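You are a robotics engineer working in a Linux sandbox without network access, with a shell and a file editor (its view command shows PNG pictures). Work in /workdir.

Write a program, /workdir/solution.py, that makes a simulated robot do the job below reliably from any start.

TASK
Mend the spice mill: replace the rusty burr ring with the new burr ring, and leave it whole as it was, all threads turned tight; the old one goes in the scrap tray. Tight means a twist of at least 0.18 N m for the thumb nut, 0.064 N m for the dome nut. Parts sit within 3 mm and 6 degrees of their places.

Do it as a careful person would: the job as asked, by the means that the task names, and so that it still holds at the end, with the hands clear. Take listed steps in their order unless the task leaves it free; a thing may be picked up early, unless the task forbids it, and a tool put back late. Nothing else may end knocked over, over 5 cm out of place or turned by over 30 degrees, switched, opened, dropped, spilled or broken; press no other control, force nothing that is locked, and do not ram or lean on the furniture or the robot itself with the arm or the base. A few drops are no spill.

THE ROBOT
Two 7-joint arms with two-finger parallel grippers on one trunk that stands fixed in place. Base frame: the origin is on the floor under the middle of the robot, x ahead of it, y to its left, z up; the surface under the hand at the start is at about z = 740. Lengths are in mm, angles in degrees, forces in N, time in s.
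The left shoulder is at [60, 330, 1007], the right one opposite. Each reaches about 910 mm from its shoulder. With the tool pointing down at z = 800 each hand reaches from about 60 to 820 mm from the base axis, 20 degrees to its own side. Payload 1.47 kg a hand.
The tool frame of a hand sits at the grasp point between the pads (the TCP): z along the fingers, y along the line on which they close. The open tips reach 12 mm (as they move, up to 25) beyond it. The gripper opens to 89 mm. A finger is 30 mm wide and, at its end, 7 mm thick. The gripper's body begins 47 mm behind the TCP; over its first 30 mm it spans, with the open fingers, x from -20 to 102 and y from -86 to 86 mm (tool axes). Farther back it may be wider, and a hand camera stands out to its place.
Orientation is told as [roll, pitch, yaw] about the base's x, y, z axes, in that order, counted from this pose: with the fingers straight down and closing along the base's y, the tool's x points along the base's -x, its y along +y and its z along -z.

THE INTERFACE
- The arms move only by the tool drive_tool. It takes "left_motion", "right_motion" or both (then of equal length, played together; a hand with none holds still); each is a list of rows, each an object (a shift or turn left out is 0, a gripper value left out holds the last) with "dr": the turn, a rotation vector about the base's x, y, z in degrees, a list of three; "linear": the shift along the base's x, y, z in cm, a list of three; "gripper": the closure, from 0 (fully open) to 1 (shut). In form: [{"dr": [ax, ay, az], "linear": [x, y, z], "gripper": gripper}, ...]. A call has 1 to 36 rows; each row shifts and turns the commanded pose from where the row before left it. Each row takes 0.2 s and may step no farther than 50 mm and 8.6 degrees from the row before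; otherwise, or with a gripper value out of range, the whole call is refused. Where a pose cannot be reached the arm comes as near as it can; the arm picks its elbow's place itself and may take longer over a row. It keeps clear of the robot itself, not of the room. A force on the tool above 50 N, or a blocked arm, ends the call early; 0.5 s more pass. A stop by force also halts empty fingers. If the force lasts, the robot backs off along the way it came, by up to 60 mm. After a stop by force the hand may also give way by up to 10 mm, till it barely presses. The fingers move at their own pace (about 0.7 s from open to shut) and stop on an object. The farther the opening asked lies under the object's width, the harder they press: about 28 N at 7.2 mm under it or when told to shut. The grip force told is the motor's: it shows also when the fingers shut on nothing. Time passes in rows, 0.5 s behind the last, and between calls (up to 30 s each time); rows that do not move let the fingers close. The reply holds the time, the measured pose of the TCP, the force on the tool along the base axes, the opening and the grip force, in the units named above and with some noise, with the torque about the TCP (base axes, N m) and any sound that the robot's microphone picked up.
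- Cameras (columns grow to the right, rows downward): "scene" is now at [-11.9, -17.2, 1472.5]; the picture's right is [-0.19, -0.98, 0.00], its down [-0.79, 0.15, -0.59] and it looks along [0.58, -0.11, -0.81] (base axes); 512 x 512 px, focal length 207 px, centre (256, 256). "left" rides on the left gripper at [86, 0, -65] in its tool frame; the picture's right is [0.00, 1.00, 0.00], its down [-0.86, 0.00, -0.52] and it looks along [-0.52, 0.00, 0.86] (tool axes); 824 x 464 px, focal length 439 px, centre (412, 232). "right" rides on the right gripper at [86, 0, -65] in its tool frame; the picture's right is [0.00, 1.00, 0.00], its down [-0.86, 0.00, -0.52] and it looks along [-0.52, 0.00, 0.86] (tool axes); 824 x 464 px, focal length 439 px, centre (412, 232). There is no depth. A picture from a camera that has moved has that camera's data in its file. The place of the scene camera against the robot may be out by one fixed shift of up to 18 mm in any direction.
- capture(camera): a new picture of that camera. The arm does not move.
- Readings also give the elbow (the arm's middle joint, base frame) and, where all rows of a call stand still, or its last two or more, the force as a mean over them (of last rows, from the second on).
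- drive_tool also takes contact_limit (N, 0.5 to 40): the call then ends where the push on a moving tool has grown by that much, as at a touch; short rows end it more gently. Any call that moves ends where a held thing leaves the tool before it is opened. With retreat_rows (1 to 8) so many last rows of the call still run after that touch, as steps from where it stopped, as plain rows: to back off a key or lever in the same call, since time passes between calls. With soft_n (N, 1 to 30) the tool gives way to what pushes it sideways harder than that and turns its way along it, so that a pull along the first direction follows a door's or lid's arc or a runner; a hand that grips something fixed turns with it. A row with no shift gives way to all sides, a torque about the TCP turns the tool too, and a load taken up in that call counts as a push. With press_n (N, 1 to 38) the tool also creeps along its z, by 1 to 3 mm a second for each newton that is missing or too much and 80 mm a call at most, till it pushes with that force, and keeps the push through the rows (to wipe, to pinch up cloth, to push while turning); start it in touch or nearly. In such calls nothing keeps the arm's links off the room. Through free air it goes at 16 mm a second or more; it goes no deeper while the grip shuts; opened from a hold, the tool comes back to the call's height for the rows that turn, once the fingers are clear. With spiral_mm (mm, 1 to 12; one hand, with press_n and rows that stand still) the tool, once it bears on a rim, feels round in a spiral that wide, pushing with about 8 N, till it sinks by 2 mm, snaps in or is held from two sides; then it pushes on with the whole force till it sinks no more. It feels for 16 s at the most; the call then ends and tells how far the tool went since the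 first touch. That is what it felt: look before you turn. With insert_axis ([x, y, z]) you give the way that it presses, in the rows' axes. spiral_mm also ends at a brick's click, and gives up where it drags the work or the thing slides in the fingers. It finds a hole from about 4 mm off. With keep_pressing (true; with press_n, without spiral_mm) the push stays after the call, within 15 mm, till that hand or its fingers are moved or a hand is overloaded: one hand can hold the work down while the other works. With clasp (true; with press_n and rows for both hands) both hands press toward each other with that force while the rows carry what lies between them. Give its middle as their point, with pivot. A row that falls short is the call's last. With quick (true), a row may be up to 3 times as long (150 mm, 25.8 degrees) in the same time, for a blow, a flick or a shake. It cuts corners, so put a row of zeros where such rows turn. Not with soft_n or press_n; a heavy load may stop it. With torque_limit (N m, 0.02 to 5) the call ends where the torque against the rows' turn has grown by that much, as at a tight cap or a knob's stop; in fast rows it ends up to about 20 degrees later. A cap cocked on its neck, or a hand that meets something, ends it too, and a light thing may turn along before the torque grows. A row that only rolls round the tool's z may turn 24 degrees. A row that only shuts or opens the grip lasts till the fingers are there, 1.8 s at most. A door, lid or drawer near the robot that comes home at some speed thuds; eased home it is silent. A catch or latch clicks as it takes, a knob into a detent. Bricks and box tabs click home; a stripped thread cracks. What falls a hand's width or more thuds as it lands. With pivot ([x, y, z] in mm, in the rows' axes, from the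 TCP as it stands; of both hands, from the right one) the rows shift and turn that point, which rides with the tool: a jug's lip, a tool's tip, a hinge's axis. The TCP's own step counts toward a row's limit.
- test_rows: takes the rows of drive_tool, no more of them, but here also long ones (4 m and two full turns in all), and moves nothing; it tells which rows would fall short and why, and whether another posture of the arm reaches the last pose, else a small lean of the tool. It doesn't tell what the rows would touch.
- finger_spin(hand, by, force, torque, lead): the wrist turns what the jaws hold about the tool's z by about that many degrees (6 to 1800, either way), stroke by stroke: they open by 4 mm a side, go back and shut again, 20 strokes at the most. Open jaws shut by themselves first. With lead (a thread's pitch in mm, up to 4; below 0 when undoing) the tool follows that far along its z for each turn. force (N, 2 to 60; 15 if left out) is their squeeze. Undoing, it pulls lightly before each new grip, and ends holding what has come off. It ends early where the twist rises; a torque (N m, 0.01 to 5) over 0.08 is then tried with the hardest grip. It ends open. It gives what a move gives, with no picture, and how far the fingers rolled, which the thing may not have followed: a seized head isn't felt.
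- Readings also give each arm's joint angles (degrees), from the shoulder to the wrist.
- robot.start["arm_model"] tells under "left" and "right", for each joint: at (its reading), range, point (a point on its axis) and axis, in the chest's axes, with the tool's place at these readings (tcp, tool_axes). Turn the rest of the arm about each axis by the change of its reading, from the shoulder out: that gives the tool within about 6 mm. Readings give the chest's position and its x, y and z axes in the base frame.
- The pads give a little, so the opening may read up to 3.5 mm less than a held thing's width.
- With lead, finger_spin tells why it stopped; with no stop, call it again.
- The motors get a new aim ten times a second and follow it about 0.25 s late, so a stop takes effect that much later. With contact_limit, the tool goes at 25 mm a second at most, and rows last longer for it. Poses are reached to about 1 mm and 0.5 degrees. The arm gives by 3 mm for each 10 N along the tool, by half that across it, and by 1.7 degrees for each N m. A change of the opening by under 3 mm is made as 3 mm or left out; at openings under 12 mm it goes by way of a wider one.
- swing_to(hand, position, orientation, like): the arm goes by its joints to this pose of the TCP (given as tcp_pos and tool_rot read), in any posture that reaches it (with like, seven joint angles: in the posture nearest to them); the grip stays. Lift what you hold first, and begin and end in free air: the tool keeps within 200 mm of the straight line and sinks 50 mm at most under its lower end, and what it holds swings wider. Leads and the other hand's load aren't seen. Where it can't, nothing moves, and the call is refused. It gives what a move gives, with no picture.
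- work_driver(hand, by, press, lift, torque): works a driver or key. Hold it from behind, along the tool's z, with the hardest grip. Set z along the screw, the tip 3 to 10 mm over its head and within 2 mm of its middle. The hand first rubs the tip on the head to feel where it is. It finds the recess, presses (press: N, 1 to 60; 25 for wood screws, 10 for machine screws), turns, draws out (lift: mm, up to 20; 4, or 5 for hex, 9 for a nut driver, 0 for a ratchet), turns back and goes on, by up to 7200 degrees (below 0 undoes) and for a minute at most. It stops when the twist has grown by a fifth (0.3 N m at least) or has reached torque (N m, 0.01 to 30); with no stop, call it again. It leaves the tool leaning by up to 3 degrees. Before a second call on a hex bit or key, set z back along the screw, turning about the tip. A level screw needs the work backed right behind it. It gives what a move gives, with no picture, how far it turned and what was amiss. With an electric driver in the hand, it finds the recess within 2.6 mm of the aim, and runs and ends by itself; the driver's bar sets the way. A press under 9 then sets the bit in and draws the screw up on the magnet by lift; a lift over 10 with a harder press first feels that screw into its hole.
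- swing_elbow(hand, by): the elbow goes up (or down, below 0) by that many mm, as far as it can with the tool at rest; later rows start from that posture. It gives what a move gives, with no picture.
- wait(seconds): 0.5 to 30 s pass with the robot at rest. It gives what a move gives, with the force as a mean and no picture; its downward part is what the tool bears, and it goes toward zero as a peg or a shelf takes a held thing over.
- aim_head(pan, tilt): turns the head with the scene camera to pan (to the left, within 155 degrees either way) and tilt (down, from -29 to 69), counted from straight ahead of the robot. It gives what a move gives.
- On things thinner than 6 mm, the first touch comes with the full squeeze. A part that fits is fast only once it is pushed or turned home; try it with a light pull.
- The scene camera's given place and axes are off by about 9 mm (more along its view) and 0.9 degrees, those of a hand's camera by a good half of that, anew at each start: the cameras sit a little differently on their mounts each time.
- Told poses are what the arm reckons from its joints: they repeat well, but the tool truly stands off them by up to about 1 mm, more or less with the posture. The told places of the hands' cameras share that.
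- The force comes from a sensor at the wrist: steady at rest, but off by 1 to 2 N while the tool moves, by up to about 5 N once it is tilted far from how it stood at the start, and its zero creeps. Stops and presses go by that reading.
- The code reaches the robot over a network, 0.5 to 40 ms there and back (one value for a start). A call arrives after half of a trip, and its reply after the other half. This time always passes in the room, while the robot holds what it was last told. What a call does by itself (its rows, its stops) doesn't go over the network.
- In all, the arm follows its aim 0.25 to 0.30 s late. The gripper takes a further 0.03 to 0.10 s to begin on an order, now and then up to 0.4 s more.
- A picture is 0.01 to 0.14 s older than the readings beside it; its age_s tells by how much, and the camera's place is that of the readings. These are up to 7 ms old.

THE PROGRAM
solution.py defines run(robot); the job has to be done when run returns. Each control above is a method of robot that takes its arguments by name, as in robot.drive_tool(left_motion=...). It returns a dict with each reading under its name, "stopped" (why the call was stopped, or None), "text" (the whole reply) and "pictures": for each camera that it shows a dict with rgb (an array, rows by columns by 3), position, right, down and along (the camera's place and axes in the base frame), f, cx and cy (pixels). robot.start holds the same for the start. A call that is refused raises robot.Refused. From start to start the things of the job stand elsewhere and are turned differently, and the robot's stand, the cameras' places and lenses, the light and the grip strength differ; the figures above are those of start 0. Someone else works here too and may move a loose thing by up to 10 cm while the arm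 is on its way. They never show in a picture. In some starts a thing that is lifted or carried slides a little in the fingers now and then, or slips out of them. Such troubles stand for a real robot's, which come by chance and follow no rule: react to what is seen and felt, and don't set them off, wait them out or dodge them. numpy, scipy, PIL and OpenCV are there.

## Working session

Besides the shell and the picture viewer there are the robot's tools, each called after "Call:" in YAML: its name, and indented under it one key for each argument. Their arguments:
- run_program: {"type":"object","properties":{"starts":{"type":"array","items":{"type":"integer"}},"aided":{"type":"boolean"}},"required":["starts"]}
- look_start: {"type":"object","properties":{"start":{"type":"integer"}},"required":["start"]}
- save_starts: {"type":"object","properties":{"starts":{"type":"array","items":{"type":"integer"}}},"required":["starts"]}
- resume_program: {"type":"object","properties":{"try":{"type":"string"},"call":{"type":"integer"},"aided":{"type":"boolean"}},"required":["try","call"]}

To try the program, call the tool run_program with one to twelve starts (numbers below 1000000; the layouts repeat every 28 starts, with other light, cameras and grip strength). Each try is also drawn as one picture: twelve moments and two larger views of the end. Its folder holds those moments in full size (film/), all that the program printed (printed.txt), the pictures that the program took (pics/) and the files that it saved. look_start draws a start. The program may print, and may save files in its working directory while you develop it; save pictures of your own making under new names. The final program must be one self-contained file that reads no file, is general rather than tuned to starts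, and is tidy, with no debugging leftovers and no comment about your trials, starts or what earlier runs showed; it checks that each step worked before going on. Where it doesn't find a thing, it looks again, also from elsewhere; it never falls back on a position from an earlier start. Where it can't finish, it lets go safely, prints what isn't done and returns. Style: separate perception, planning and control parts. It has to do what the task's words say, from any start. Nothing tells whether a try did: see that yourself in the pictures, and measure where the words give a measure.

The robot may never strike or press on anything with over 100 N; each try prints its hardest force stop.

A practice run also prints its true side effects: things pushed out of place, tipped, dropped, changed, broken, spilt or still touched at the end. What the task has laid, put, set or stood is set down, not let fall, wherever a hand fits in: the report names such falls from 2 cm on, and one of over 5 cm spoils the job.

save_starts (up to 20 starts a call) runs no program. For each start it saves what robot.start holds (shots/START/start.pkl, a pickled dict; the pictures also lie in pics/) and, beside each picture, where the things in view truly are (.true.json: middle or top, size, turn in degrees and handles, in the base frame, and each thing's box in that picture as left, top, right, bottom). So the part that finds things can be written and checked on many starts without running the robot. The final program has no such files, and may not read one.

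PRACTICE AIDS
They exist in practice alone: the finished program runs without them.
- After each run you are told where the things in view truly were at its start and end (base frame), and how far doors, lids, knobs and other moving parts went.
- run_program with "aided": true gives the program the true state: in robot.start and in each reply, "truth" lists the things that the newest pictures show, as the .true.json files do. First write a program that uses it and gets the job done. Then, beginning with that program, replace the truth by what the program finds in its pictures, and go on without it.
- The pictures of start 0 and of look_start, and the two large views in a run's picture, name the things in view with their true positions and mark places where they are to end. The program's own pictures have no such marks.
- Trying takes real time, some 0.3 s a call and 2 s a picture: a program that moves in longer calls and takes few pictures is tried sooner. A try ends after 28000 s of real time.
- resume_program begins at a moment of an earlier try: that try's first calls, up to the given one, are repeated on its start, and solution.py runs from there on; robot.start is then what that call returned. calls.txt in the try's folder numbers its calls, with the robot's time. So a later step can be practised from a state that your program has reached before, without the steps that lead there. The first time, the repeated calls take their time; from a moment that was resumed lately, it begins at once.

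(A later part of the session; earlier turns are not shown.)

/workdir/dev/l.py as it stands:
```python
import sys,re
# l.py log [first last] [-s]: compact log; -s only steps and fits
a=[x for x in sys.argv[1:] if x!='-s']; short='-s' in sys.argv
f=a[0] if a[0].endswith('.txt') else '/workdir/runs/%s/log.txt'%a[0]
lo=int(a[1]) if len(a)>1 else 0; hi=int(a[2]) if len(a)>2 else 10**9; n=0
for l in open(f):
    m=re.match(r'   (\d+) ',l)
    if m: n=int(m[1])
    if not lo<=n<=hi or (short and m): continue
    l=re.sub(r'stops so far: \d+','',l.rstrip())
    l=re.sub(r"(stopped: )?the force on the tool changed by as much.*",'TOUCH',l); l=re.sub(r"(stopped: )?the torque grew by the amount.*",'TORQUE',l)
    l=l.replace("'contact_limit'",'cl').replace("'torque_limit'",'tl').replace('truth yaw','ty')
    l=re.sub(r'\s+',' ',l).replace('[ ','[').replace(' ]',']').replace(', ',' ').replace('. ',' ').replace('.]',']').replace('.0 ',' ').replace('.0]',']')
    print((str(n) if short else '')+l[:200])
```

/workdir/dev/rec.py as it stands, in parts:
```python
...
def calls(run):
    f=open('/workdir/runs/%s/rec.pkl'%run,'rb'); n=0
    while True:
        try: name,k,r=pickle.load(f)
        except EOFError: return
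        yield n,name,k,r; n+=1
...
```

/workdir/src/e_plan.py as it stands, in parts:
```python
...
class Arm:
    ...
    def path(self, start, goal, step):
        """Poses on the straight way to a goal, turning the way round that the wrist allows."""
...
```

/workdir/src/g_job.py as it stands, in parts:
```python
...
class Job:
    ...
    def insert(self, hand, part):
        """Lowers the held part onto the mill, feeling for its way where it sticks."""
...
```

Call:
run_program:
  starts: [196,199,200,201,203,205,207,210,212,215,218,221]
  aided: true

```text
start 196: the program ran to its end; ended at 1506 s after 719 calls; force stops 0; side effects: none; picture: runs/021_start196/film.png
truly, at the start (base frame, mm): spice drawer middle [555.0, -5.0, 771.0], turned -180.0 degrees; burr spindle middle [555.0, -30.0, 861.0], turned -180.0 degrees; new burr ring middle [728.0, -49.0, 753.0], turned -87.0 degrees; hopper middle [555.0, -30.0, 858.0], turned -180.0 degrees; crank handle middle [513.0, -30.0, 912.0], turned -180.0 degrees; thumb nut middle [607.0, 22.0, 833.0], turned -180.0 degrees; thumb nut middle [503.0, -82.0, 833.0], turned -180.0 degrees; dome nut middle [555.0, -30.0, 911.0], turned -180.0 degrees; rusty burr ring middle [555.0, -30.0, 823.0], turned -180.0 degrees; scrap tray top [369.0, -139.0, 744.0], turned 180.0 degrees; mill leaflet middle [575.0, -308.0, 873.0], turned -180.0 degrees; scrap tray middle [369.0, -139.0, 753.0], turned 180.0 degrees; spice mill box middle [555.0, -30.0, 790.0], turned -180.0 degrees
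truly, at the end (base frame, mm): burr spindle middle [554.0, -33.0, 861.0], turned 174.0 degrees; new burr ring middle [554.0, -33.0, 823.0], turned -120.0 degrees; hopper middle [554.0, -33.0, 858.0], turned 180.0 degrees; crank handle middle [511.0, -33.0, 912.0], turned -180.0 degrees; thumb nut middle [606.0, 19.0, 833.0], turned -98.0 degrees; thumb nut middle [501.0, -85.0, 833.0], turned 47.0 degrees; dome nut middle [553.0, -33.0, 911.0], turned -54.0 degrees; rusty burr ring middle [369.0, -138.0, 757.0], turned 150.0 degrees; scrap tray top [369.0, -139.0, 744.0], turned 180.0 degrees; mill leaflet middle [575.0, -308.0, 873.0], turned -180.0 degrees
[477] The thumb nut is tight at 0.31 N m after 6.5 turns.
[488] Trying to put on the thumb nut: the thumb nut was not between the fingers.
[626] The thumb nut is tight at 0.33 N m after 6.2 turns.
[709] The dome nut is tight at 0.22 N m after 6.1 turns.
[719] The mill is mended, and the rusty ring is in the scrap tray.
[719] t=1506

start 199: the program ran to its end; ended at 1377 s after 684 calls; force stops 0; side effects: none; picture: runs/021_start199/film.png
truly, at the start (base frame, mm): spice drawer middle [605.0, 45.0, 771.0], turned -180.0 degrees; burr spindle middle [605.0, 20.0, 861.0], turned -180.0 degrees; new burr ring middle [738.0, 69.0, 753.0], turned 30.0 degrees; hopper middle [605.0, 20.0, 858.0], turned -180.0 degrees; crank handle middle [563.0, 20.0, 912.0], turned -180.0 degrees; thumb nut middle [657.0, 72.0, 833.0], turned -180.0 degrees; thumb nut middle [553.0, -32.0, 833.0], turned -180.0 degrees; dome nut middle [605.0, 20.0, 911.0], turned -180.0 degrees; rusty burr ring middle [605.0, 20.0, 823.0], turned -180.0 degrees; scrap tray top [414.0, 8.0, 744.0], turned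 -167.0 degrees
truly, at the end (base frame, mm): burr spindle middle [603.0, 21.0, 861.0], turned 172.0 degrees; new burr ring middle [604.0, 21.0, 823.0], turned 0.0 degrees; hopper middle [604.0, 22.0, 858.0], turned 0.0 degrees; crank handle middle [562.0, 21.0, 913.0], turned -180.0 degrees; thumb nut middle [657.0, 73.0, 833.0], turned 60.0 degrees; thumb nut middle [553.0, -31.0, 833.0], turned 85.0 degrees; dome nut middle [603.0, 21.0, 911.0], turned 47.0 degrees; rusty burr ring middle [414.0, 8.0, 757.0], turned 163.0 degrees; scrap tray top [414.0, 8.0, 744.0], turned -167.0 degrees; mill leaflet middle [628.0, -271.0, 873.0], turned -176.0 degrees
[502] The thumb nut is tight at 0.34 N m after 6.2 turns.
[596] The thumb nut is tight at 0.33 N m after 6.1 turns.
[674] The dome nut is tight at 0.32 N m after 6.1 turns.
[684] The mill is mended, and the rusty ring is in the scrap tray.
[684] t=1377

start 200: the program ran to its end; ended at 1576 s after 888 calls; force stops 0; side effects: none; picture: runs/021_start200/film.png
truly, at the start (base frame, mm): spice drawer middle [655.0, -5.0, 771.0], turned -180.0 degrees; burr spindle middle [655.0, -30.0, 861.0], turned -180.0 degrees; new burr ring middle [812.0, -72.0, 753.0], turned 75.0 degrees; hopper middle [655.0, -30.0, 858.0], turned -180.0 degrees; crank handle middle [613.0, -30.0, 912.0], turned -180.0 degrees; thumb nut middle [707.0, 22.0, 833.0], turned -180.0 degrees; thumb nut middle [603.0, -82.0, 833.0], turned -180.0 degrees; dome nut middle [655.0, -30.0, 911.0], turned -180.0 degrees; rusty burr ring middle [655.0, -30.0, 823.0], turned 180.0 degrees; scrap tray top [460.0, -88.0, 744.0], turned 176.0 degrees; scrap tray middle [460.0, -88.0, 753.0], turned 176.0 degrees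; mill leaflet middle [675.0, -309.0, 873.0], turned -180.0 degrees
truly, at the end (base frame, mm): hopper middle [654.0, -29.0, 858.0], turned 0.0 degrees; crank handle middle [605.0, -166.0, 760.0], turned 150.0 degrees; thumb nut middle [488.0, 16.0, 747.0], turned -38.0 degrees; thumb nut middle [603.0, -82.0, 833.0], turned 65.0 degrees; dome nut middle [694.0, -150.0, 750.0], turned 57.0 degrees; rusty burr ring middle [460.0, -87.0, 757.0], turned 146.0 degrees; scrap tray top [460.0, -88.0, 744.0], turned 176.0 degrees
[536] The thumb nut is tight at 0.29 N m after 6.1 turns.
[588] Trying to put on the thumb nut: found no good grip on the thumb nut.
[634] Trying to put on the thumb nut: found no good grip on the thumb nut.
[684] Trying to put on the thumb nut: found no good grip on the thumb nut.
[737] Trying to put on the thumb nut: found no good grip on the thumb nut.
[785] Trying to put on the thumb nut: found no good grip on the thumb nut.
[833] Trying to put on the thumb nut: found no good grip on the thumb nut.
[884] Trying to put on the thumb nut: found no good grip on the thumb nut.
[888] Not done: put on the thumb nut; put on the crank; put on the dome nut; clear the hands
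[888] t=1576

start 201: the program ran to its end; ended at 1620 s after 798 calls; force stops 0; side effects: none; picture: runs/021_start201/film.png
truly, at the start (base frame, mm): spice drawer middle [605.0, 195.0, 771.0], turned -180.0 degrees; burr spindle middle [605.0, 170.0, 861.0], turned -180.0 degrees; new burr ring middle [462.0, 155.0, 753.0], turned 101.0 degrees; hopper middle [605.0, 170.0, 858.0], turned -180.0 degrees; crank handle middle [563.0, 170.0, 912.0], turned -180.0 degrees; thumb nut middle [657.0, 222.0, 833.0], turned -180.0 degrees; thumb nut middle [553.0, 118.0, 833.0], turned -180.0 degrees; dome nut middle [605.0, 170.0, 911.0], turned -180.0 degrees; rusty burr ring middle [605.0, 170.0, 823.0], turned 180.0 degrees; scrap tray top [410.0, 55.0, 744.0], turned 175.0 degrees; scrap tray middle [410.0, 55.0, 753.0], turned 175.0 degrees; mill leaflet middle [625.0, -109.0, 873.0], turned -180.0 degrees
truly, at the end (base frame, mm): burr spindle middle [604.0, 171.0, 861.0], turned 174.0 degrees; new burr ring middle [605.0, 171.0, 823.0], turned 60.0 degrees; hopper middle [604.0, 171.0, 858.0], turned 180.0 degrees; crank handle middle [562.0, 169.0, 913.0], turned -178.0 degrees; thumb nut middle [657.0, 223.0, 833.0], turned 117.0 degrees; thumb nut middle [552.0, 119.0, 833.0], turned -6.0 degrees; dome nut middle [603.0, 171.0, 911.0], turned -147.0 degrees; rusty burr ring middle [409.0, 54.0, 757.0], turned 26.0 degrees; scrap tray top [410.0, 55.0, 744.0], turned 175.0 degrees; folded yellow t-shirt middle [572.0, -547.0, 771.0], turned 1.0 degrees; folded yellow t-shirt middle [579.0, -536.0, 750.0], turned -1.0 degrees
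[191] Trying to take off the thumb nut: the thumb nut slipped out of the fingers.
[420] Trying to put on the thumb nut: the thumb nut slipped out of the fingers.
[547] The thumb nut is tight at 0.36 N m after 6.4 turns.
[561] Trying to put on the thumb nut: the thumb nut slipped out of the fingers.
[710] The thumb nut is tight at 0.33 N m after 6.3 turns.
[788] The dome nut is tight at 0.25 N m after 6.1 turns.
[798] The mill is mended, and the rusty ring is in the scrap tray.
[798] t=1620

start 203: the program ran to its end; ended at 313 s after 125 calls; force stops 0; side effects: none; picture: runs/021_start203/film.png
truly, at the start (base frame, mm): spice drawer middle [605.0, -5.0, 771.0], turned -180.0 degrees; burr spindle middle [605.0, -30.0, 861.0], turned -180.0 degrees; new burr ring middle [827.0, -70.0, 753.0], turned 149.0 degrees; hopper middle [605.0, -30.0, 858.0], turned -180.0 degrees; crank handle middle [563.0, -30.0, 912.0], turned -180.0 degrees; thumb nut middle [657.0, 22.0, 833.0], turned -180.0 degrees; thumb nut middle [553.0, -82.0, 833.0], turned -180.0 degrees; dome nut middle [605.0, -30.0, 911.0], turned -180.0 degrees; rusty burr ring middle [605.0, -30.0, 823.0], turned 180.0 degrees; scrap tray top [441.0, -71.0, 744.0], turned 176.0 degrees; scrap tray middle [441.0, -71.0, 753.0], turned 176.0 degrees; mill leaflet middle [625.0, -309.0, 873.0], turned -180.0 degrees
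truly, at the end (base frame, mm): spice drawer middle [605.0, -6.0, 771.0], turned 180.0 degrees; burr spindle middle [605.0, -30.0, 861.0], turned -176.0 degrees; new burr ring middle [827.0, -70.0, 753.0], turned 149.0 degrees; hopper middle [605.0, -30.0, 858.0], turned 180.0 degrees; crank handle middle [587.0, -193.0, 754.0], turned 161.0 degrees; thumb nut middle [657.0, 22.0, 833.0], turned -180.0 degrees; thumb nut middle [553.0, -82.0, 833.0], turned -180.0 degrees; rusty burr ring middle [605.0, -30.0, 823.0], turned -180.0 degrees; scrap tray top [441.0, -71.0, 744.0], turned 176.0 degrees; mill leaflet middle [625.0, -309.0, 873.0], turned -180.0 degrees
[103] Trying to take off the crank: the crank slipped out of the fingers.
[122] Trying to take off the crank: found no way to take up the crank.
[122] Trying to take off the crank: found no way to take up the crank.
[122] Trying to take off the crank: found no way to take up the crank.
[122] Trying to take off the crank: found no way to take up the crank.
[122] Trying to take off the crank: found no way to take up the crank.
[122] Trying to take off the crank: found no way to take up the crank.
[125] Not done: take off the crank; take off the thumb nut; take off the thumb nut; take off the hopper; take off the rusty burr ring; put on the new burr ring; put on the hopper; put on the thumb nut; put on the thumb nut; put on the crank; put on the dome nut; clear the hands
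[125] t=314

start 205: the program ran to its end; ended at 1582 s after 759 calls; force stops 0; side effects: none; picture: runs/021_start205/film.png
truly, at the start (base frame, mm): spice drawer middle [555.0, 45.0, 771.0], turned -180.0 degrees; burr spindle middle [555.0, 20.0, 861.0], turned -180.0 degrees; new burr ring middle [682.0, -81.0, 753.0], turned -16.0 degrees; hopper middle [555.0, 20.0, 858.0], turned -180.0 degrees; crank handle middle [513.0, 20.0, 912.0], turned -180.0 degrees; thumb nut middle [607.0, 72.0, 833.0], turned -180.0 degrees; thumb nut middle [503.0, -32.0, 833.0], turned -180.0 degrees; dome nut middle [555.0, 20.0, 911.0], turned -180.0 degrees; rusty burr ring middle [555.0, 20.0, 823.0], turned 180.0 degrees; scrap tray top [379.0, -20.0, 744.0], turned -153.0 degrees; mill leaflet middle [575.0, -259.0, 873.0], turned -180.0 degrees; scrap tray middle [379.0, -20.0, 753.0], turned -153.0 degrees; spice mill box middle [555.0, 20.0, 790.0], turned -180.0 degrees
truly, at the end (base frame, mm): burr spindle middle [553.0, 21.0, 861.0], turned 172.0 degrees; new burr ring middle [554.0, 21.0, 823.0], turned 0.0 degrees; hopper middle [554.0, 21.0, 858.0], turned 180.0 degrees; crank handle middle [511.0, 22.0, 912.0], turned 179.0 degrees; thumb nut middle [607.0, 72.0, 833.0], turned 140.0 degrees; thumb nut middle [502.0, -31.0, 833.0], turned 103.0 degrees; dome nut middle [553.0, 21.0, 911.0], turned 10.0 degrees; rusty burr ring middle [379.0, -20.0, 757.0], turned 177.0 degrees; scrap tray top [379.0, -20.0, 744.0], turned -153.0 degrees; mill leaflet middle [574.0, -268.0, 873.0], turned -179.0 degrees
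[193] Trying to take off the thumb nut: the thumb nut slipped out of the fingers.
[222] Trying to take off the thumb nut: the thumb nut was not between the fingers.
[555] The thumb nut is tight at 0.29 N m after 6.1 turns.
[669] The thumb nut is tight at 0.30 N m after 6.1 turns.
[749] The dome nut is tight at 0.26 N m after 6.1 turns.
[759] The mill is mended, and the rusty ring is in the scrap tray.
[759] t=1582

start 207: the program ran to its end; ended at 932 s after 423 calls; force stops 0; side effects: none; picture: runs/021_start207/film.png
truly, at the start (base frame, mm): spice drawer middle [655.0, -5.0, 771.0], turned -180.0 degrees; burr spindle middle [655.0, -30.0, 861.0], turned -180.0 degrees; new burr ring middle [793.0, 93.0, 753.0], turned 115.0 degrees; hopper middle [655.0, -30.0, 858.0], turned -180.0 degrees; crank handle middle [613.0, -30.0, 912.0], turned -180.0 degrees; thumb nut middle [707.0, 22.0, 833.0], turned -180.0 degrees; thumb nut middle [603.0, -82.0, 833.0], turned -180.0 degrees; dome nut middle [655.0, -30.0, 911.0], turned -180.0 degrees; rusty burr ring middle [655.0, -30.0, 823.0], turned -180.0 degrees; scrap tray top [477.0, -122.0, 744.0], turned -154.0 degrees; scrap tray middle [477.0, -122.0, 753.0], turned -154.0 degrees
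truly, at the end (base frame, mm): spice drawer middle [655.0, -5.0, 771.0], turned 180.0 degrees; burr spindle middle [655.0, -30.0, 861.0], turned -176.0 degrees; new burr ring middle [655.0, -30.0, 823.0], turned 180.0 degrees; hopper middle [655.0, -30.0, 858.0], turned 180.0 degrees; crank handle middle [623.0, -165.0, 760.0], turned 150.0 degrees; thumb nut middle [447.0, -13.0, 747.0], turned -22.0 degrees; thumb nut middle [543.0, -46.0, 747.0], turned 45.0 degrees; dome nut middle [687.0, -150.0, 750.0], turned 60.0 degrees; rusty burr ring middle [478.0, -120.0, 757.0], turned 146.0 degrees; scrap tray top [477.0, -122.0, 744.0], turned -154.0 degrees
[409] Trying to put on the hopper: the hopper did not go onto its seat.
[420] Trying to put on the thumb nut: found no way to take up the thumb nut.
[420] Trying to put on the thumb nut: found no way to take up the thumb nut.
[420] Trying to put on the thumb nut: found no way to take up the thumb nut.
[420] Trying to put on the thumb nut: found no way to take up the thumb nut.
[420] Trying to put on the thumb nut: found no way to take up the thumb nut.
[420] Trying to put on the thumb nut: found no way to take up the thumb nut.
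[420] Trying to put on the thumb nut: found no way to take up the thumb nut.
[423] Not done: put on the thumb nut; put on the thumb nut; put on the crank; put on the dome nut; clear the hands
[423] t=932

start 210: the program ran to its end; ended at 1362 s after 681 calls; force stops 0; side effects: none; picture: runs/021_start210/film.png
truly, at the start (base frame, mm): spice drawer middle [605.0, 45.0, 771.0], turned -180.0 degrees; burr spindle middle [605.0, 20.0, 861.0], turned -180.0 degrees; new burr ring middle [763.0, 31.0, 753.0], turned -88.0 degrees; hopper middle [605.0, 20.0, 858.0], turned -180.0 degrees; crank handle middle [563.0, 20.0, 912.0], turned -180.0 degrees; thumb nut middle [657.0, 72.0, 833.0], turned -180.0 degrees; thumb nut middle [553.0, -32.0, 833.0], turned -180.0 degrees; dome nut middle [605.0, 20.0, 911.0], turned -180.0 degrees; rusty burr ring middle [605.0, 20.0, 823.0], turned 180.0 degrees; scrap tray top [423.0, -51.0, 744.0], turned 160.0 degrees; scrap tray middle [423.0, -51.0, 753.0], turned 160.0 degrees; mill leaflet middle [625.0, -259.0, 873.0], turned -180.0 degrees; spice mill box middle [605.0, 20.0, 790.0], turned -180.0 degrees
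truly, at the end (base frame, mm): burr spindle middle [604.0, 20.0, 861.0], turned 170.0 degrees; new burr ring middle [604.0, 21.0, 823.0], turned 0.0 degrees; hopper middle [604.0, 20.0, 858.0], turned 180.0 degrees; crank handle middle [562.0, 22.0, 913.0], turned 179.0 degrees; thumb nut middle [656.0, 72.0, 833.0], turned -34.0 degrees; thumb nut middle [552.0, -31.0, 833.0], turned -126.0 degrees; dome nut middle [603.0, 21.0, 911.0], turned -17.0 degrees; rusty burr ring middle [424.0, -51.0, 757.0], turned -51.0 degrees; scrap tray top [423.0, -51.0, 744.0], turned 160.0 degrees; mill leaflet middle [625.0, -259.0, 873.0], turned -180.0 degrees
[497] The thumb nut is tight at 0.35 N m after 6.1 turns.
[593] The thumb nut is tight at 0.29 N m after 6.1 turns.
[671] The dome nut is tight at 0.20 N m after 6.1 turns.
[681] The mill is mended, and the rusty ring is in the scrap tray.
[681] t=1362

start 212: the program ran to its end; ended at 1477 s after 719 calls; force stops 0; side effects: none; picture: runs/021_start212/film.png
truly, at the start (base frame, mm): spice drawer middle [705.0, 195.0, 771.0], turned -180.0 degrees; burr spindle middle [705.0, 170.0, 861.0], turned -180.0 degrees; new burr ring middle [861.0, 195.0, 753.0], turned -179.0 degrees; hopper middle [705.0, 170.0, 858.0], turned -180.0 degrees; crank handle middle [663.0, 170.0, 912.0], turned -180.0 degrees; thumb nut middle [757.0, 222.0, 833.0], turned -180.0 degrees; thumb nut middle [653.0, 118.0, 833.0], turned -180.0 degrees; dome nut middle [705.0, 170.0, 911.0], turned -180.0 degrees; scrap tray top [516.0, 74.0, 744.0], turned -169.0 degrees; scrap tray middle [516.0, 74.0, 753.0], turned -169.0 degrees; mill leaflet middle [725.0, -109.0, 873.0], turned -180.0 degrees
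truly, at the end (base frame, mm): burr spindle middle [705.0, 170.0, 861.0], turned 172.0 degrees; new burr ring middle [705.0, 170.0, 823.0], turned 120.0 degrees; hopper middle [705.0, 171.0, 858.0], turned -180.0 degrees; crank handle middle [663.0, 171.0, 913.0], turned 180.0 degrees; thumb nut middle [756.0, 223.0, 833.0], turned 84.0 degrees; thumb nut middle [652.0, 118.0, 833.0], turned 64.0 degrees; dome nut middle [704.0, 170.0, 911.0], turned 87.0 degrees; rusty burr ring middle [516.0, 74.0, 757.0], turned 161.0 degrees; scrap tray top [516.0, 74.0, 744.0], turned -169.0 degrees
[393] Trying to put on the hopper: the hopper did not go onto its seat.
[531] The thumb nut is tight at 0.42 N m after 6.4 turns.
[631] The thumb nut is tight at 0.36 N m after 6.2 turns.
[708] The dome nut is tight at 0.27 N m after 6.1 turns.
[719] The mill is mended, and the rusty ring is in the scrap tray.
[719] t=1477

start 215: the program ran to its end; ended at 1533 s after 863 calls; force stops 0; side effects: none; picture: runs/021_start215/film.png
truly, at the start (base frame, mm): spice drawer middle [655.0, -5.0, 771.0], turned -180.0 degrees; burr spindle middle [655.0, -30.0, 861.0], turned -180.0 degrees; new burr ring middle [448.0, -32.0, 753.0], turned -150.0 degrees; hopper middle [655.0, -30.0, 858.0], turned -180.0 degrees; crank handle middle [613.0, -30.0, 912.0], turned -180.0 degrees; thumb nut middle [707.0, 22.0, 833.0], turned -180.0 degrees; thumb nut middle [603.0, -82.0, 833.0], turned -180.0 degrees; dome nut middle [655.0, -30.0, 911.0], turned -180.0 degrees; rusty burr ring middle [655.0, -30.0, 823.0], turned -180.0 degrees; scrap tray top [461.0, -136.0, 744.0], turned 176.0 degrees; scrap tray middle [461.0, -136.0, 753.0], turned 176.0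 degrees; spice mill box middle [655.0, -30.0, 790.0], turned -180.0 degrees
truly, at the end (base frame, mm): hopper middle [654.0, -30.0, 858.0], turned 180.0 degrees; crank handle middle [623.0, -165.0, 760.0], turned 150.0 degrees; thumb nut middle [503.0, 42.0, 747.0], turned 97.0 degrees; thumb nut middle [602.0, -81.0, 833.0], turned 56.0 degrees; dome nut middle [686.0, -149.0, 750.0], turned 57.0 degrees; rusty burr ring middle [461.0, -136.0, 757.0], turned 145.0 degrees; scrap tray top [461.0, -136.0, 744.0], turned 176.0 degrees
[513] The thumb nut is tight at 0.36 N m after 6.3 turns.
[564] Trying to put on the thumb nut: found no good grip on the thumb nut.
[614] Trying to put on the thumb nut: found no good grip on the thumb nut.
[662] Trying to put on the thumb nut: found no good grip on the thumb nut.
[712] Trying to put on the thumb nut: found no good grip on the thumb nut.
[760] Trying to put on the thumb nut: found no good grip on the thumb nut.
[811] Trying to put on the thumb nut: found no good grip on the thumb nut.
[860] Trying to put on the thumb nut: found no good grip on the thumb nut.
[863] Not done: put on the thumb nut; put on the crank; put on the dome nut; clear the hands
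[863] t=1533

start 218: the program ran to its end; ended at 1020 s after 472 calls; force stops 0; side effects: none; picture: runs/021_start218/film.png
truly, at the start (base frame, mm): spice drawer middle [505.0, 95.0, 771.0], turned -180.0 degrees; burr spindle middle [505.0, 70.0, 861.0], turned -180.0 degrees; new burr ring middle [673.0, -29.0, 753.0], turned 39.0 degrees; hopper middle [505.0, 70.0, 858.0], turned -180.0 degrees; crank handle middle [463.0, 70.0, 912.0], turned -180.0 degrees; thumb nut middle [557.0, 122.0, 833.0], turned -180.0 degrees; thumb nut middle [453.0, 18.0, 833.0], turned -180.0 degrees; dome nut middle [505.0, 70.0, 911.0], turned -180.0 degrees; rusty burr ring middle [505.0, 70.0, 823.0], turned -180.0 degrees; scrap tray top [329.0, 37.0, 744.0], turned 171.0 degrees; mill leaflet middle [567.0, -190.0, 873.0], turned -179.0 degrees; spice mill box middle [505.0, 70.0, 790.0], turned -180.0 degrees; scrap tray middle [329.0, 37.0, 753.0], turned 171.0 degrees
truly, at the end (base frame, mm): new burr ring middle [673.0, -29.0, 753.0], turned 39.0 degrees; hopper middle [505.0, 70.0, 858.0], turned -180.0 degrees; crank handle middle [492.0, -54.0, 760.0], turned 179.0 degrees; thumb nut middle [461.0, 160.0, 749.0], turned 60.0 degrees; thumb nut middle [453.0, 18.0, 833.0], turned -180.0 degrees; rusty burr ring middle [505.0, 70.0, 823.0], turned -180.0 degrees; scrap tray top [329.0, 37.0, 744.0], turned 171.0 degrees; folded yellow t-shirt middle [472.0, -647.0, 771.0], turned 1.0 degrees; mill leaflet middle [567.0, -190.0, 873.0], turned -179.0 degrees; folded yellow t-shirt middle [480.0, -636.0, 750.0], turned -1.0 degrees
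[188] Trying to take off the thumb nut: the thumb nut slipped out of the fingers.
[210] Trying to take off the thumb nut: the thumb nut was not where it had been seen.
[269] Trying to take off the thumb nut: the thumb nut was not found.
[324] Trying to take off the thumb nut: the thumb nut was not found.
[384] Trying to take off the thumb nut: the thumb nut was not found.
[407] Trying to take off the thumb nut: the thumb nut was not where it had been seen.
[468] Trying to take off the thumb nut: the thumb nut was not found.
[472] Not done: take off the thumb nut; take off the thumb nut; take off the hopper; take off the rusty burr ring; put on the new burr ring; put on the hopper; put on the thumb nut; put on the thumb nut; put on the crank; put on the dome nut; clear the hands
[472] t=1020

start 221: the program ran to its end; ended at 807 s after 417 calls; force stops 0; side effects: none; picture: runs/021_start221/film.png
truly, at the start (base frame, mm): spice drawer middle [555.0, 195.0, 771.0], turned -180.0 degrees; burr spindle middle [555.0, 170.0, 861.0], turned -180.0 degrees; new burr ring middle [710.0, 240.0, 753.0], turned -68.0 degrees; hopper middle [555.0, 170.0, 858.0], turned -180.0 degrees; crank handle middle [513.0, 170.0, 912.0], turned -180.0 degrees; thumb nut middle [607.0, 222.0, 833.0], turned -180.0 degrees; thumb nut middle [503.0, 118.0, 833.0], turned -180.0 degrees; dome nut middle [554.0, 170.0, 911.0], turned -180.0 degrees; rusty burr ring middle [555.0, 170.0, 823.0], turned -180.0 degrees; scrap tray top [376.0, 95.0, 744.0], turned -161.0 degrees; mill leaflet middle [575.0, -108.0, 873.0], turned -180.0 degrees; spice mill box middle [555.0, 170.0, 790.0], turned -180.0 degrees; scrap tray middle [376.0, 95.0, 753.0], turned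 -161.0 degrees
truly, at the end (base frame, mm): spice drawer middle [555.0, 195.0, 771.0], turned 180.0 degrees; burr spindle middle [554.0, 170.0, 861.0], turned -176.0 degrees; new burr ring middle [710.0, 240.0, 753.0], turned -68.0 degrees; hopper middle [379.0, 242.0, 776.0], turned 180.0 degrees; crank handle middle [667.0, 59.0, 760.0], turned -180.0 degrees; thumb nut middle [555.0, 50.0, 747.0], turned -93.0 degrees; rusty burr ring middle [376.0, 95.0, 757.0], turned 169.0 degrees; scrap tray top [376.0, 95.0, 744.0], turned -161.0 degrees; spice mill box middle [555.0, 171.0, 790.0], turned 180.0 degrees; treat beaker middle [895.0, 170.0, 782.0], turned -180.0 degrees; treat beaker middle [895.0, 80.0, 782.0], turned -180.0 degrees; mill leaflet middle [575.0, -108.0, 873.0], turned -180.0 degrees; scrap tray middle [376.0, 95.0, 753.0], turned -161.0 degrees; folded yellow t-shirt middle [522.0, -547.0, 771.0], turned 1.0 degrees; treat beaker middle [895.0, -10.0, 782.0], turned -180.0 degrees; folded yellow t-shirt middle [530.0, -536.0, 750.0], turned -1.0 degrees
[340] Trying to put on the new burr ring: the left hand did not get where it was sent.
[351] Trying to put on the new burr ring: the left hand did not get where it was sent.
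[363] Trying to put on the new burr ring: the left hand did not get where it was sent.
[374] Trying to put on the new burr ring: the left hand did not get where it was sent.
[385] Trying to put on the new burr ring: the left hand did not get where it was sent.
[395] Trying to put on the new burr ring: the left hand did not get where it was sent.
[406] Trying to put on the new burr ring: the left hand did not get where it was sent.
[411] Trying to let go safely: the left hand did not get where it was sent.
[417] Trying to let go safely: the left hand did not get where it was sent.
[417] Not done: put on the new burr ring; put on the hopper; put on the thumb nut; put on the thumb nut; put on the crank; put on the dome nut; clear the hands
[417] t=807
```

```bash
cd /workdir; ls runs | tail -13 | tr '\n' ' '; echo; W=170 dev/ll 021_start221 326 345 | cut -c1-170; grep -n "^   33[6-9] \|^   340 " runs/021_start221/log.txt | cut -c1-330
```

```text
020_start138 021_start196 021_start199 021_start200 021_start201 021_start203 021_start205 021_start207 021_start210 021_start212 021_start215 021_start218 021_start221 
 326 n7 {cl: 3} t695 p[376.7 101 787.3] r[-0.1 40.1 78.4] F[0.7 -1.1 -0.3] Tz-0.06 g44.1 row 3 : TOUCH
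 327 n1 t696 p[376.7 101 787.4] r[-0.1 40.1 78.4] F[0.1 -0.8 -0.6] Tz-0.06 g58.3
 328 n4 t698 p[377.2 100.2 832.2] r[0 39.6 78.6] F[0.1 -0.8 -0.5] Tz-0.05 g58.3
== put_on new burr ring
== recover new burr ring
== fetch new burr ring
== send_home right
 329 n5 t699 p[376.7 100.4 950.4] r[-0.2 39.7 78.7] F[-0.1 -0.6 -0.4] Tz-0.04 g58.3
 330 n1 t700 p[376.7 100.4 950.4] r[-0.2 39.7 78.7] F[0.1 -0.6 -0.4] Tz-0.05 g50.4
 331 n18 t704 p[556.1 169.9 950] r[-0.1 -0.2 -180] F[0.3 -0.5 -0.4] Tz-0.01 g50.4
 332 swing l n0 t705 p[554.6 170.5 949.8] r[0 -0.2 -180] F[0.3 -0.2 -0.4] Tz0.00 g50.4
 333 n2 {cl: 10} t706 p[554.7 170.4 949.9] r[0 -0.2 -180] F[0.5 -0.4 -0.4] Tz0.00 g50.4
== check_mill left
 334 capture left
 * fit_among -> seen([554.6 170.8 822.5] yaw 0 tilt 0 sup 0.81/283) 0.1s
 * fit_among -> seen([555.2 170.7 822.5] yaw 0 tilt 0 sup 0.62/260) 0.0s
 * refit_spindle -> True 0.1s
== pick_up new burr ring choice(0.1 left [5.5 3.2 42.9] yaw 30 tilt 40)
== send_home right
 335 n1 t708 p[554.7 170.4 949.9] r[0 -0.2 -180] F[0.5 -0.3 -0.3] Tz-0.01 g58.3
 336 n18 t711 p[657.3 221.1 949.6] r[0.1 26.8 115.1] F[0.5 -0.8 -0.2] Tz-0.05 g58.3 left hand out of reach approached as far as the arm can: row 12 (row 12: the arm is st
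 337 n7 t711 p[657.2 221.6 949.2] r[0.1 26.8 114.7] F[0.1 -0.7 -0.5] Tz-0.02 g58.3 left hand out of reach approached as far as the arm can: row 1 (row 1: the arm is stret
 338 swing l n0 t712 p[657.1 221.6 948.9] r[0.1 26.7 114.7] F[0.2 -0.7 -0.5] Tz-0.03 g58.3
 339 n7 t713 p[657.3 222.7 949.2] r[0.1 27.3 114.2] F[0.3 -0.7 -0.2] Tz-0.03 g58.3 left hand out of reach approached as far as the arm can: row 1 (row 1: the arm is stret
 340 n7 t714 p[657.9 222.7 949.3] r[-0.1 27.5 113.7] F[0.4 -0.8 -0.2] Tz-0.04 g58.3 left hand out of reach approached as far as the arm can: row 1 (row 1: the arm is stre
PRINT Trying to put on the new burr ring: the left hand did not get where it was sent.
== put_on new burr ring
== recover new burr ring
== fetch new burr ring
== send_home right
 341 n1 t715 p[657.6 222.9 949.5] r[-0.1 27.4 113.7] F[0.2 -0.5 -0.3] Tz-0.03 g50.4
 342 n13 t718 p[554.8 171.6 950.8] r[0 -0.1 -179.9] F[0 -0.8 -0.4] Tz-0.01 g50.4
 343 swing l n0 t719 p[554.9 170.8 951] r[0.1 -0.1 -179.9] F[0.1 -0.8 -0.4] Tz-0.01 g50.4
 344 swing l n0 t720 p[555 170.7 950.8] r[0.1 -0.1 -179.9] F[-0.1 -0.7 -0.5] Tz-0.01 g50.4
== check_mill left
 345 capture left
 * fit_among -> seen([554.6 171.1 822.5] yaw 0 tilt 0 sup 0.82/282) 0.1s
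 * fit_among -> seen([555.2 171 822.5] yaw -0 tilt 0 sup 0.59/257) 0.1s
 * refit_spindle -> True 0.1s
== pick_up new burr ring choice(0.1 left [5.5 3.2 42.9] yaw 30 tilt 40)
== send_home right
433:   336 drive l n18  t711 p[657.3, 221.1, 949.6] r[0.1, 26.8, 115.1] F[0.5, -0.8, -0.2] Tz-0.05 g58.3 j3=-38 left hand out of reach, approached as far as the arm can: row 12 (row 12: the arm is stretched; short by 8.0 mm and 4.0 degrees)
434:   337 drive l n7  t711 p[657.2, 221.6, 949.2] r[0.1, 26.8, 114.7] F[0.1, -0.7, -0.5] Tz-0.02 g58.3 j3=-38 left hand out of reach, approached as far as the arm can: row 1 (row 1: the arm is stretched; short by 10.0 mm and 5.0 degrees)
435:   338 swing l n0  t712 p[657.1, 221.6, 948.9] r[0.1, 26.7, 114.7] F[0.2, -0.7, -0.5] Tz-0.03 g58.3 j3=-39 
436:   339 drive l n7  t713 p[657.3, 222.7, 949.2] r[0.1, 27.3, 114.2] F[0.3, -0.7, -0.2] Tz-0.03 g58.3 j3=-41 left hand out of reach, approached as far as the arm can: row 1 (row 1: the arm is stretched; short by 9.0 mm and 5.0 degrees)
437:   340 drive l n7  t714 p[657.9, 222.7, 949.3] r[-0.1, 27.5, 113.7] F[0.4, -0.8, -0.2] Tz-0.04 g58.3 j3=-41 left hand out of reach, approached as far as the arm can: row 1 (row 1: the arm is stretched; short by 9.0 mm and 5.0 degrees)
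```

```bash
cd /workdir; python dev/l.py 021_start200 536 590 -s | grep -v "send_home\|fit_among" | cut -c1-140; python dev/l.py 021_start200 -s | grep "set_down\|pick_up\|park " | head -12 | cut -c1-120
```

```text
536PRINT The thumb nut is tight at 0.29 N m after 6.1 turns.
537== check_seat left thumb nut
537== check_mill left
538 * see_on_seat thumb nut -> seen([602.5 -82.1 826.3] yaw -0.6 tilt 0.9 sup 0.80/163) ERR [-0.1 1.2 -0.7] ty 65 tilt 0 0.1s
538== put_on thumb nut
538== recover thumb nut
538== fetch thumb nut
538== pick_up thumb nut choice(4.7 left [-6.9 -4 30] yaw 30 tilt 0)
544 * refit thumb nut -> True ERR [-0.6 -0.7 -0.2] ty -32 tilt 0 0.1s
548== lay_aside left thumb nut
548== park left thumb nut
552 * refit_held thumb nut ->  ERR [1.9 0.6 -1.4] ty -37 tilt 0 0.1s
552== set_down left [478 12.7 772.3] yaw 29 tilt 0
557== fetch thumb nut
557== pick_up thumb nut choice(4 left [-6.9 -4 30] yaw 30 tilt 0)
560 * refit thumb nut -> True ERR [-0.4 -0.2 -0.2] ty -37 tilt 0 0.1s
564== lay_aside left thumb nut
564== park left thumb nut
568 * refit_held thumb nut ->  ERR [1.6 0.8 -2.2] ty -37 tilt 0 0.1s
568== set_down left [477.9 12.6 772] yaw 30 tilt 0
573== fetch thumb nut
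573== pick_up thumb nut choice(4 left [-6.9 -4 30] yaw 30 tilt 0)
576 * refit thumb nut -> True ERR [-0.9 -0.9 -0.2] ty -37 tilt 0 0.0s
580== lay_aside left thumb nut
580== park left thumb nut
583 * refit_held thumb nut ->  ERR [1.6 0.8 -2] ty -39 tilt 0 0.1s
583== set_down left [478.1 12.7 771.9] yaw 29 tilt 1
588PRINT Trying to put on the thumb nut: found no good grip on the thumb nut.
588== put_on thumb nut
588== recover thumb nut
588== fetch thumb nut
588== pick_up thumb nut choice(4 left [-6.9 -4 30] yaw 30 tilt 0)
96== park right dome nut
102== set_down right [693.9 -150.4 767.3] yaw 87 tilt 0
121== park right crank
125== set_down right [615.7 -172.2 766.8] yaw -210 tilt 3
209== park left thumb nut
215== set_down left [526.7 -172.4 771] yaw -100 tilt 1
298== park left thumb nut
303== set_down left [550.5 88.4 770.4] yaw 81 tilt 1
320== park right hopper
324== set_down right [455.5 49.5 821] yaw -180 tilt 0
349== set_down left [462.9 -82.6 787.1] yaw 56 tilt 40
363== pick_up new burr ring choice(4.5 right [-3.8 2.2 43] yaw -210 tilt 29)
```

```bash
cd /workdir; stat -c '%y %n' solution.py runs/021_start*/log.txt | cut -c12-19,36-; python dev/l.py 021_start200 -s | grep "set_down\|pick_up\|park \|lay_aside" | sed -n '13,26p' | cut -c1-120;  python dev/rec.py 021_start200 truth thumb,hopper 310 380 430 537 543 | cut -c1-260
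```

```text
22:24:15 solution.py
23:01:52 runs/021_start196/log.txt
22:59:06 runs/021_start199/log.txt
22:56:38 runs/021_start200/log.txt
23:03:07 runs/021_start201/log.txt
22:35:59 runs/021_start203/log.txt
23:02:26 runs/021_start205/log.txt
22:47:51 runs/021_start207/log.txt
22:57:15 runs/021_start210/log.txt
23:00:44 runs/021_start212/log.txt
22:57:21 runs/021_start215/log.txt
22:47:00 runs/021_start218/log.txt
22:45:04 runs/021_start221/log.txt
372== lay_aside right new burr ring
376== set_down right [611.3 12.4 865] yaw -211 tilt 29
390== pick_up new burr ring choice(0 left [0 6.3 42.9] yaw 90 tilt 40)
421== pick_up hopper choice(0.9 right [0 0 81] yaw -180 tilt 0)
444== pick_up thumb nut choice(0.3 left [0 0 29] yaw 90 tilt 0)
538== pick_up thumb nut choice(4.7 left [-6.9 -4 30] yaw 30 tilt 0)
548== lay_aside left thumb nut
548== park left thumb nut
552== set_down left [478 12.7 772.3] yaw 29 tilt 0
557== pick_up thumb nut choice(4 left [-6.9 -4 30] yaw 30 tilt 0)
564== lay_aside left thumb nut
564== park left thumb nut
568== set_down left [477.9 12.6 772] yaw 30 tilt 0
573== pick_up thumb nut choice(4 left [-6.9 -4 30] yaw 30 tilt 0)
310 [('hopper', [655.0, -30.0, 858.0], 180.0, 0), ('thumb nut', [551.0, 89.0, 747.0], 95.0, 0)]
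380 [('hopper', [456.0, 49.0, 776.0], 180.0, 0), ('thumb nut', [528.0, -172.0, 747.0], -32.0, 0), ('thumb nut', [551.0, 89.0, 747.0], 95.0, 0)]
430 [('hopper', [456.0, 48.0, 798.0], 180.0, 0), ('thumb nut', [528.0, -172.0, 747.0], -32.0, 0), ('thumb nut', [551.0, 89.0, 747.0], 95.0, 0)]
537 [('hopper', [654.0, -29.0, 858.0], 0.0, 0), ('thumb nut', [603.0, -82.0, 833.0], 65.0, 0)]
543 [('hopper', [654.0, -29.0, 858.0], 0.0, 0), ('thumb nut', [603.0, -82.0, 833.0], 65.0, 0)]
```

```bash
cd /workdir; python - <<'E'
import sys; sys.path.insert(0,'dev')
from rec import *
np.set_printoptions(suppress=True,precision=1,linewidth=220)
for n,name,k,r in calls('021_start221'):
    if n>356: break
    if n==0: print(r['arm_model']['left']['range'])
    if n>=330 and name!='capture': print(n,name[:5],r['left_tcp_pos'],r['left_tool_rot'],r['left_joint angles'],r['left_elbow'],np.array(k['like']) if 'like' in k else '')
E
grep -h "out of reach" runs/021_start*/log.txt | cut -c1-140 | awk '{print $1}' | wc -l; grep -c "out of reach" runs/021_start*/log.txt | tr '\n' ' '
```

```text
[[-175.0, 175.0], [-116.0, 118.0], [-175.0, 175.0], [-3.0, 181.0], [-175.0, 175.0], [-95.0, 178.0], [-175.0, 175.0]]
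330 drive [376.7, 100.4, 950.4] [-0.2, 39.7, 78.7] [-1.2, 12.2, 10.0, 119.0, -135.3, -60.0, 60.5] [172.0, 323.1, 1283.0] 
331 drive [556.1, 169.9, 950.0] [-0.1, -0.2, -180.0] [39.8, 54.9, -58.2, 55.9, -136.0, -88.2, 175.2] [284.9, 199.9, 1153.1] 
332 swing [554.6, 170.5, 949.8] [0.0, -0.2, -180.0] [40.2, 54.5, -58.2, 56.9, -136.2, -87.8, 174.8] [282.9, 200.1, 1154.9] [  19.8   54.9  -38.2   55.9 -136.   -88.2  175.2]
333 drive [554.7, 170.4, 949.9] [0.0, -0.2, -180.0] [40.2, 54.5, -58.2, 56.8, -136.2, -87.8, 174.9] [282.9, 200.1, 1154.9] 
335 drive [554.7, 170.4, 949.9] [0.0, -0.2, -180.0] [40.2, 54.5, -58.2, 56.9, -136.2, -87.8, 174.9] [282.9, 200.1, 1154.9] 
336 drive [657.3, 221.1, 949.6] [0.1, 26.8, 115.1] [6.2, 66.2, -37.9, 23.4, -120.1, -86.9, 107.5] [347.2, 331.0, 1087.0] 
337 drive [657.2, 221.6, 949.2] [0.1, 26.8, 114.7] [6.8, 65.4, -38.4, 25.5, -119.8, -86.5, 106.0] [345.0, 329.0, 1091.9] 
338 swing [657.1, 221.6, 948.9] [0.1, 26.7, 114.7] [6.9, 65.4, -38.6, 25.5, -119.6, -86.6, 106.0] [345.1, 328.9, 1091.2] [ -13.2   65.4  -18.4   25.5 -119.8  -86.5  106. ]
339 drive [657.3, 222.7, 949.2] [0.1, 27.3, 114.2] [7.6, 64.9, -41.1, 27.8, -116.9, -86.7, 103.9] [344.0, 326.8, 1095.2] 
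340 drive [657.9, 222.7, 949.3] [-0.1, 27.5, 113.7] [7.2, 65.5, -41.4, 26.5, -116.2, -87.0, 103.9] [345.1, 329.1, 1092.8] 
341 drive [657.6, 222.9, 949.5] [-0.1, 27.4, 113.7] [7.2, 65.6, -41.6, 26.3, -116.1, -87.2, 104.0] [344.9, 329.0, 1091.9] 
342 drive [554.8, 171.6, 950.8] [0.0, -0.1, -179.9] [41.8, 56.3, -63.9, 57.6, -131.6, -89.4, 172.6] [283.0, 194.0, 1150.0] 
343 swing [554.9, 170.8, 951.0] [0.1, -0.1, -179.9] [40.4, 54.6, -58.9, 57.0, -135.7, -88.0, 174.6] [283.1, 198.9, 1155.0] [  21.8   56.3  -43.9   57.6 -131.6  -89.4  172.6]
344 swing [555.0, 170.7, 950.8] [0.1, -0.1, -179.9] [40.4, 54.6, -58.9, 56.8, -135.6, -88.0, 174.6] [283.0, 198.9, 1154.0] [  20.4   54.6  -38.9   57.  -135.7  -88.   174.6]
346 drive [555.0, 170.7, 950.8] [0.1, -0.1, -179.9] [40.4, 54.6, -58.9, 56.8, -135.6, -88.0, 174.6] [283.0, 198.9, 1154.0] 
347 drive [657.5, 221.3, 949.5] [0.1, 26.7, 115.2] [6.1, 65.5, -35.0, 24.2, -122.9, -86.1, 107.6] [346.0, 330.1, 1089.1] 
348 drive [657.6, 221.2, 948.5] [0.3, 27.2, 114.7] [5.8, 65.6, -34.7, 24.3, -122.6, -86.1, 106.9] [346.0, 331.1, 1088.9] 
349 swing [657.1, 220.8, 948.6] [0.4, 27.1, 114.7] [5.7, 65.5, -33.6, 24.3, -123.7, -86.0, 107.1] [346.0, 331.1, 1088.9] [ -14.2   65.6  -14.7   24.3 -122.6  -86.1  106.9]
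350 drive [657.8, 221.8, 948.5] [0.2, 27.7, 114.0] [6.1, 65.0, -35.1, 26.1, -121.8, -85.8, 105.0] [345.0, 330.0, 1092.0] 
351 drive [657.5, 222.6, 947.5] [0.3, 28.1, 113.5] [7.2, 64.4, -38.4, 29.0, -118.5, -85.9, 102.6] [344.0, 327.2, 1097.2] 
352 drive [657.2, 222.2, 951.4] [0.2, 28.2, 113.5] [6.2, 65.5, -38.4, 25.6, -118.1, -87.0, 104.2] [346.1, 332.0, 1091.0] 
353 drive [657.2, 222.2, 951.3] [0.2, 28.2, 113.5] [6.2, 65.5, -38.4, 25.6, -118.1, -87.0, 104.2] [346.1, 332.0, 1091.0] 
354 drive [554.6, 171.1, 951.2] [0.1, 0.0, 179.6] [40.7, 54.6, -59.6, 57.3, -135.2, -88.0, 173.8] [282.1, 198.1, 1155.0] 
355 swing [554.7, 171.1, 950.0] [0.1, 0.0, -179.9] [39.9, 53.7, -56.7, 57.2, -137.5, -87.1, 175.3] [282.0, 201.2, 1157.0] [  20.7   54.6  -39.6   57.3 -135.2  -88.   173.8]
356 swing [554.6, 171.0, 950.3] [0.1, 0.0, -179.9] [39.9, 53.7, -56.7, 57.1, -137.5, -87.2, 175.3] [282.0, 201.2, 1157.0] [  19.9   53.7  -36.7   57.2 -137.5  -87.1  175.3]
36
runs/021_start196/log.txt:0 runs/021_start199/log.txt:0 runs/021_start200/log.txt:0 runs/021_start201/log.txt:0 runs/021_start203/log.txt:0 runs/021_start205/log.txt:0 runs/021_start207/log.txt:0 runs/021_start210/log.txt:0 runs/021_start212/log.txt:0 runs/021_start215/log.txt:0 runs/021_start218/log.txt:0 runs/021_start221/log.txt:36 
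```

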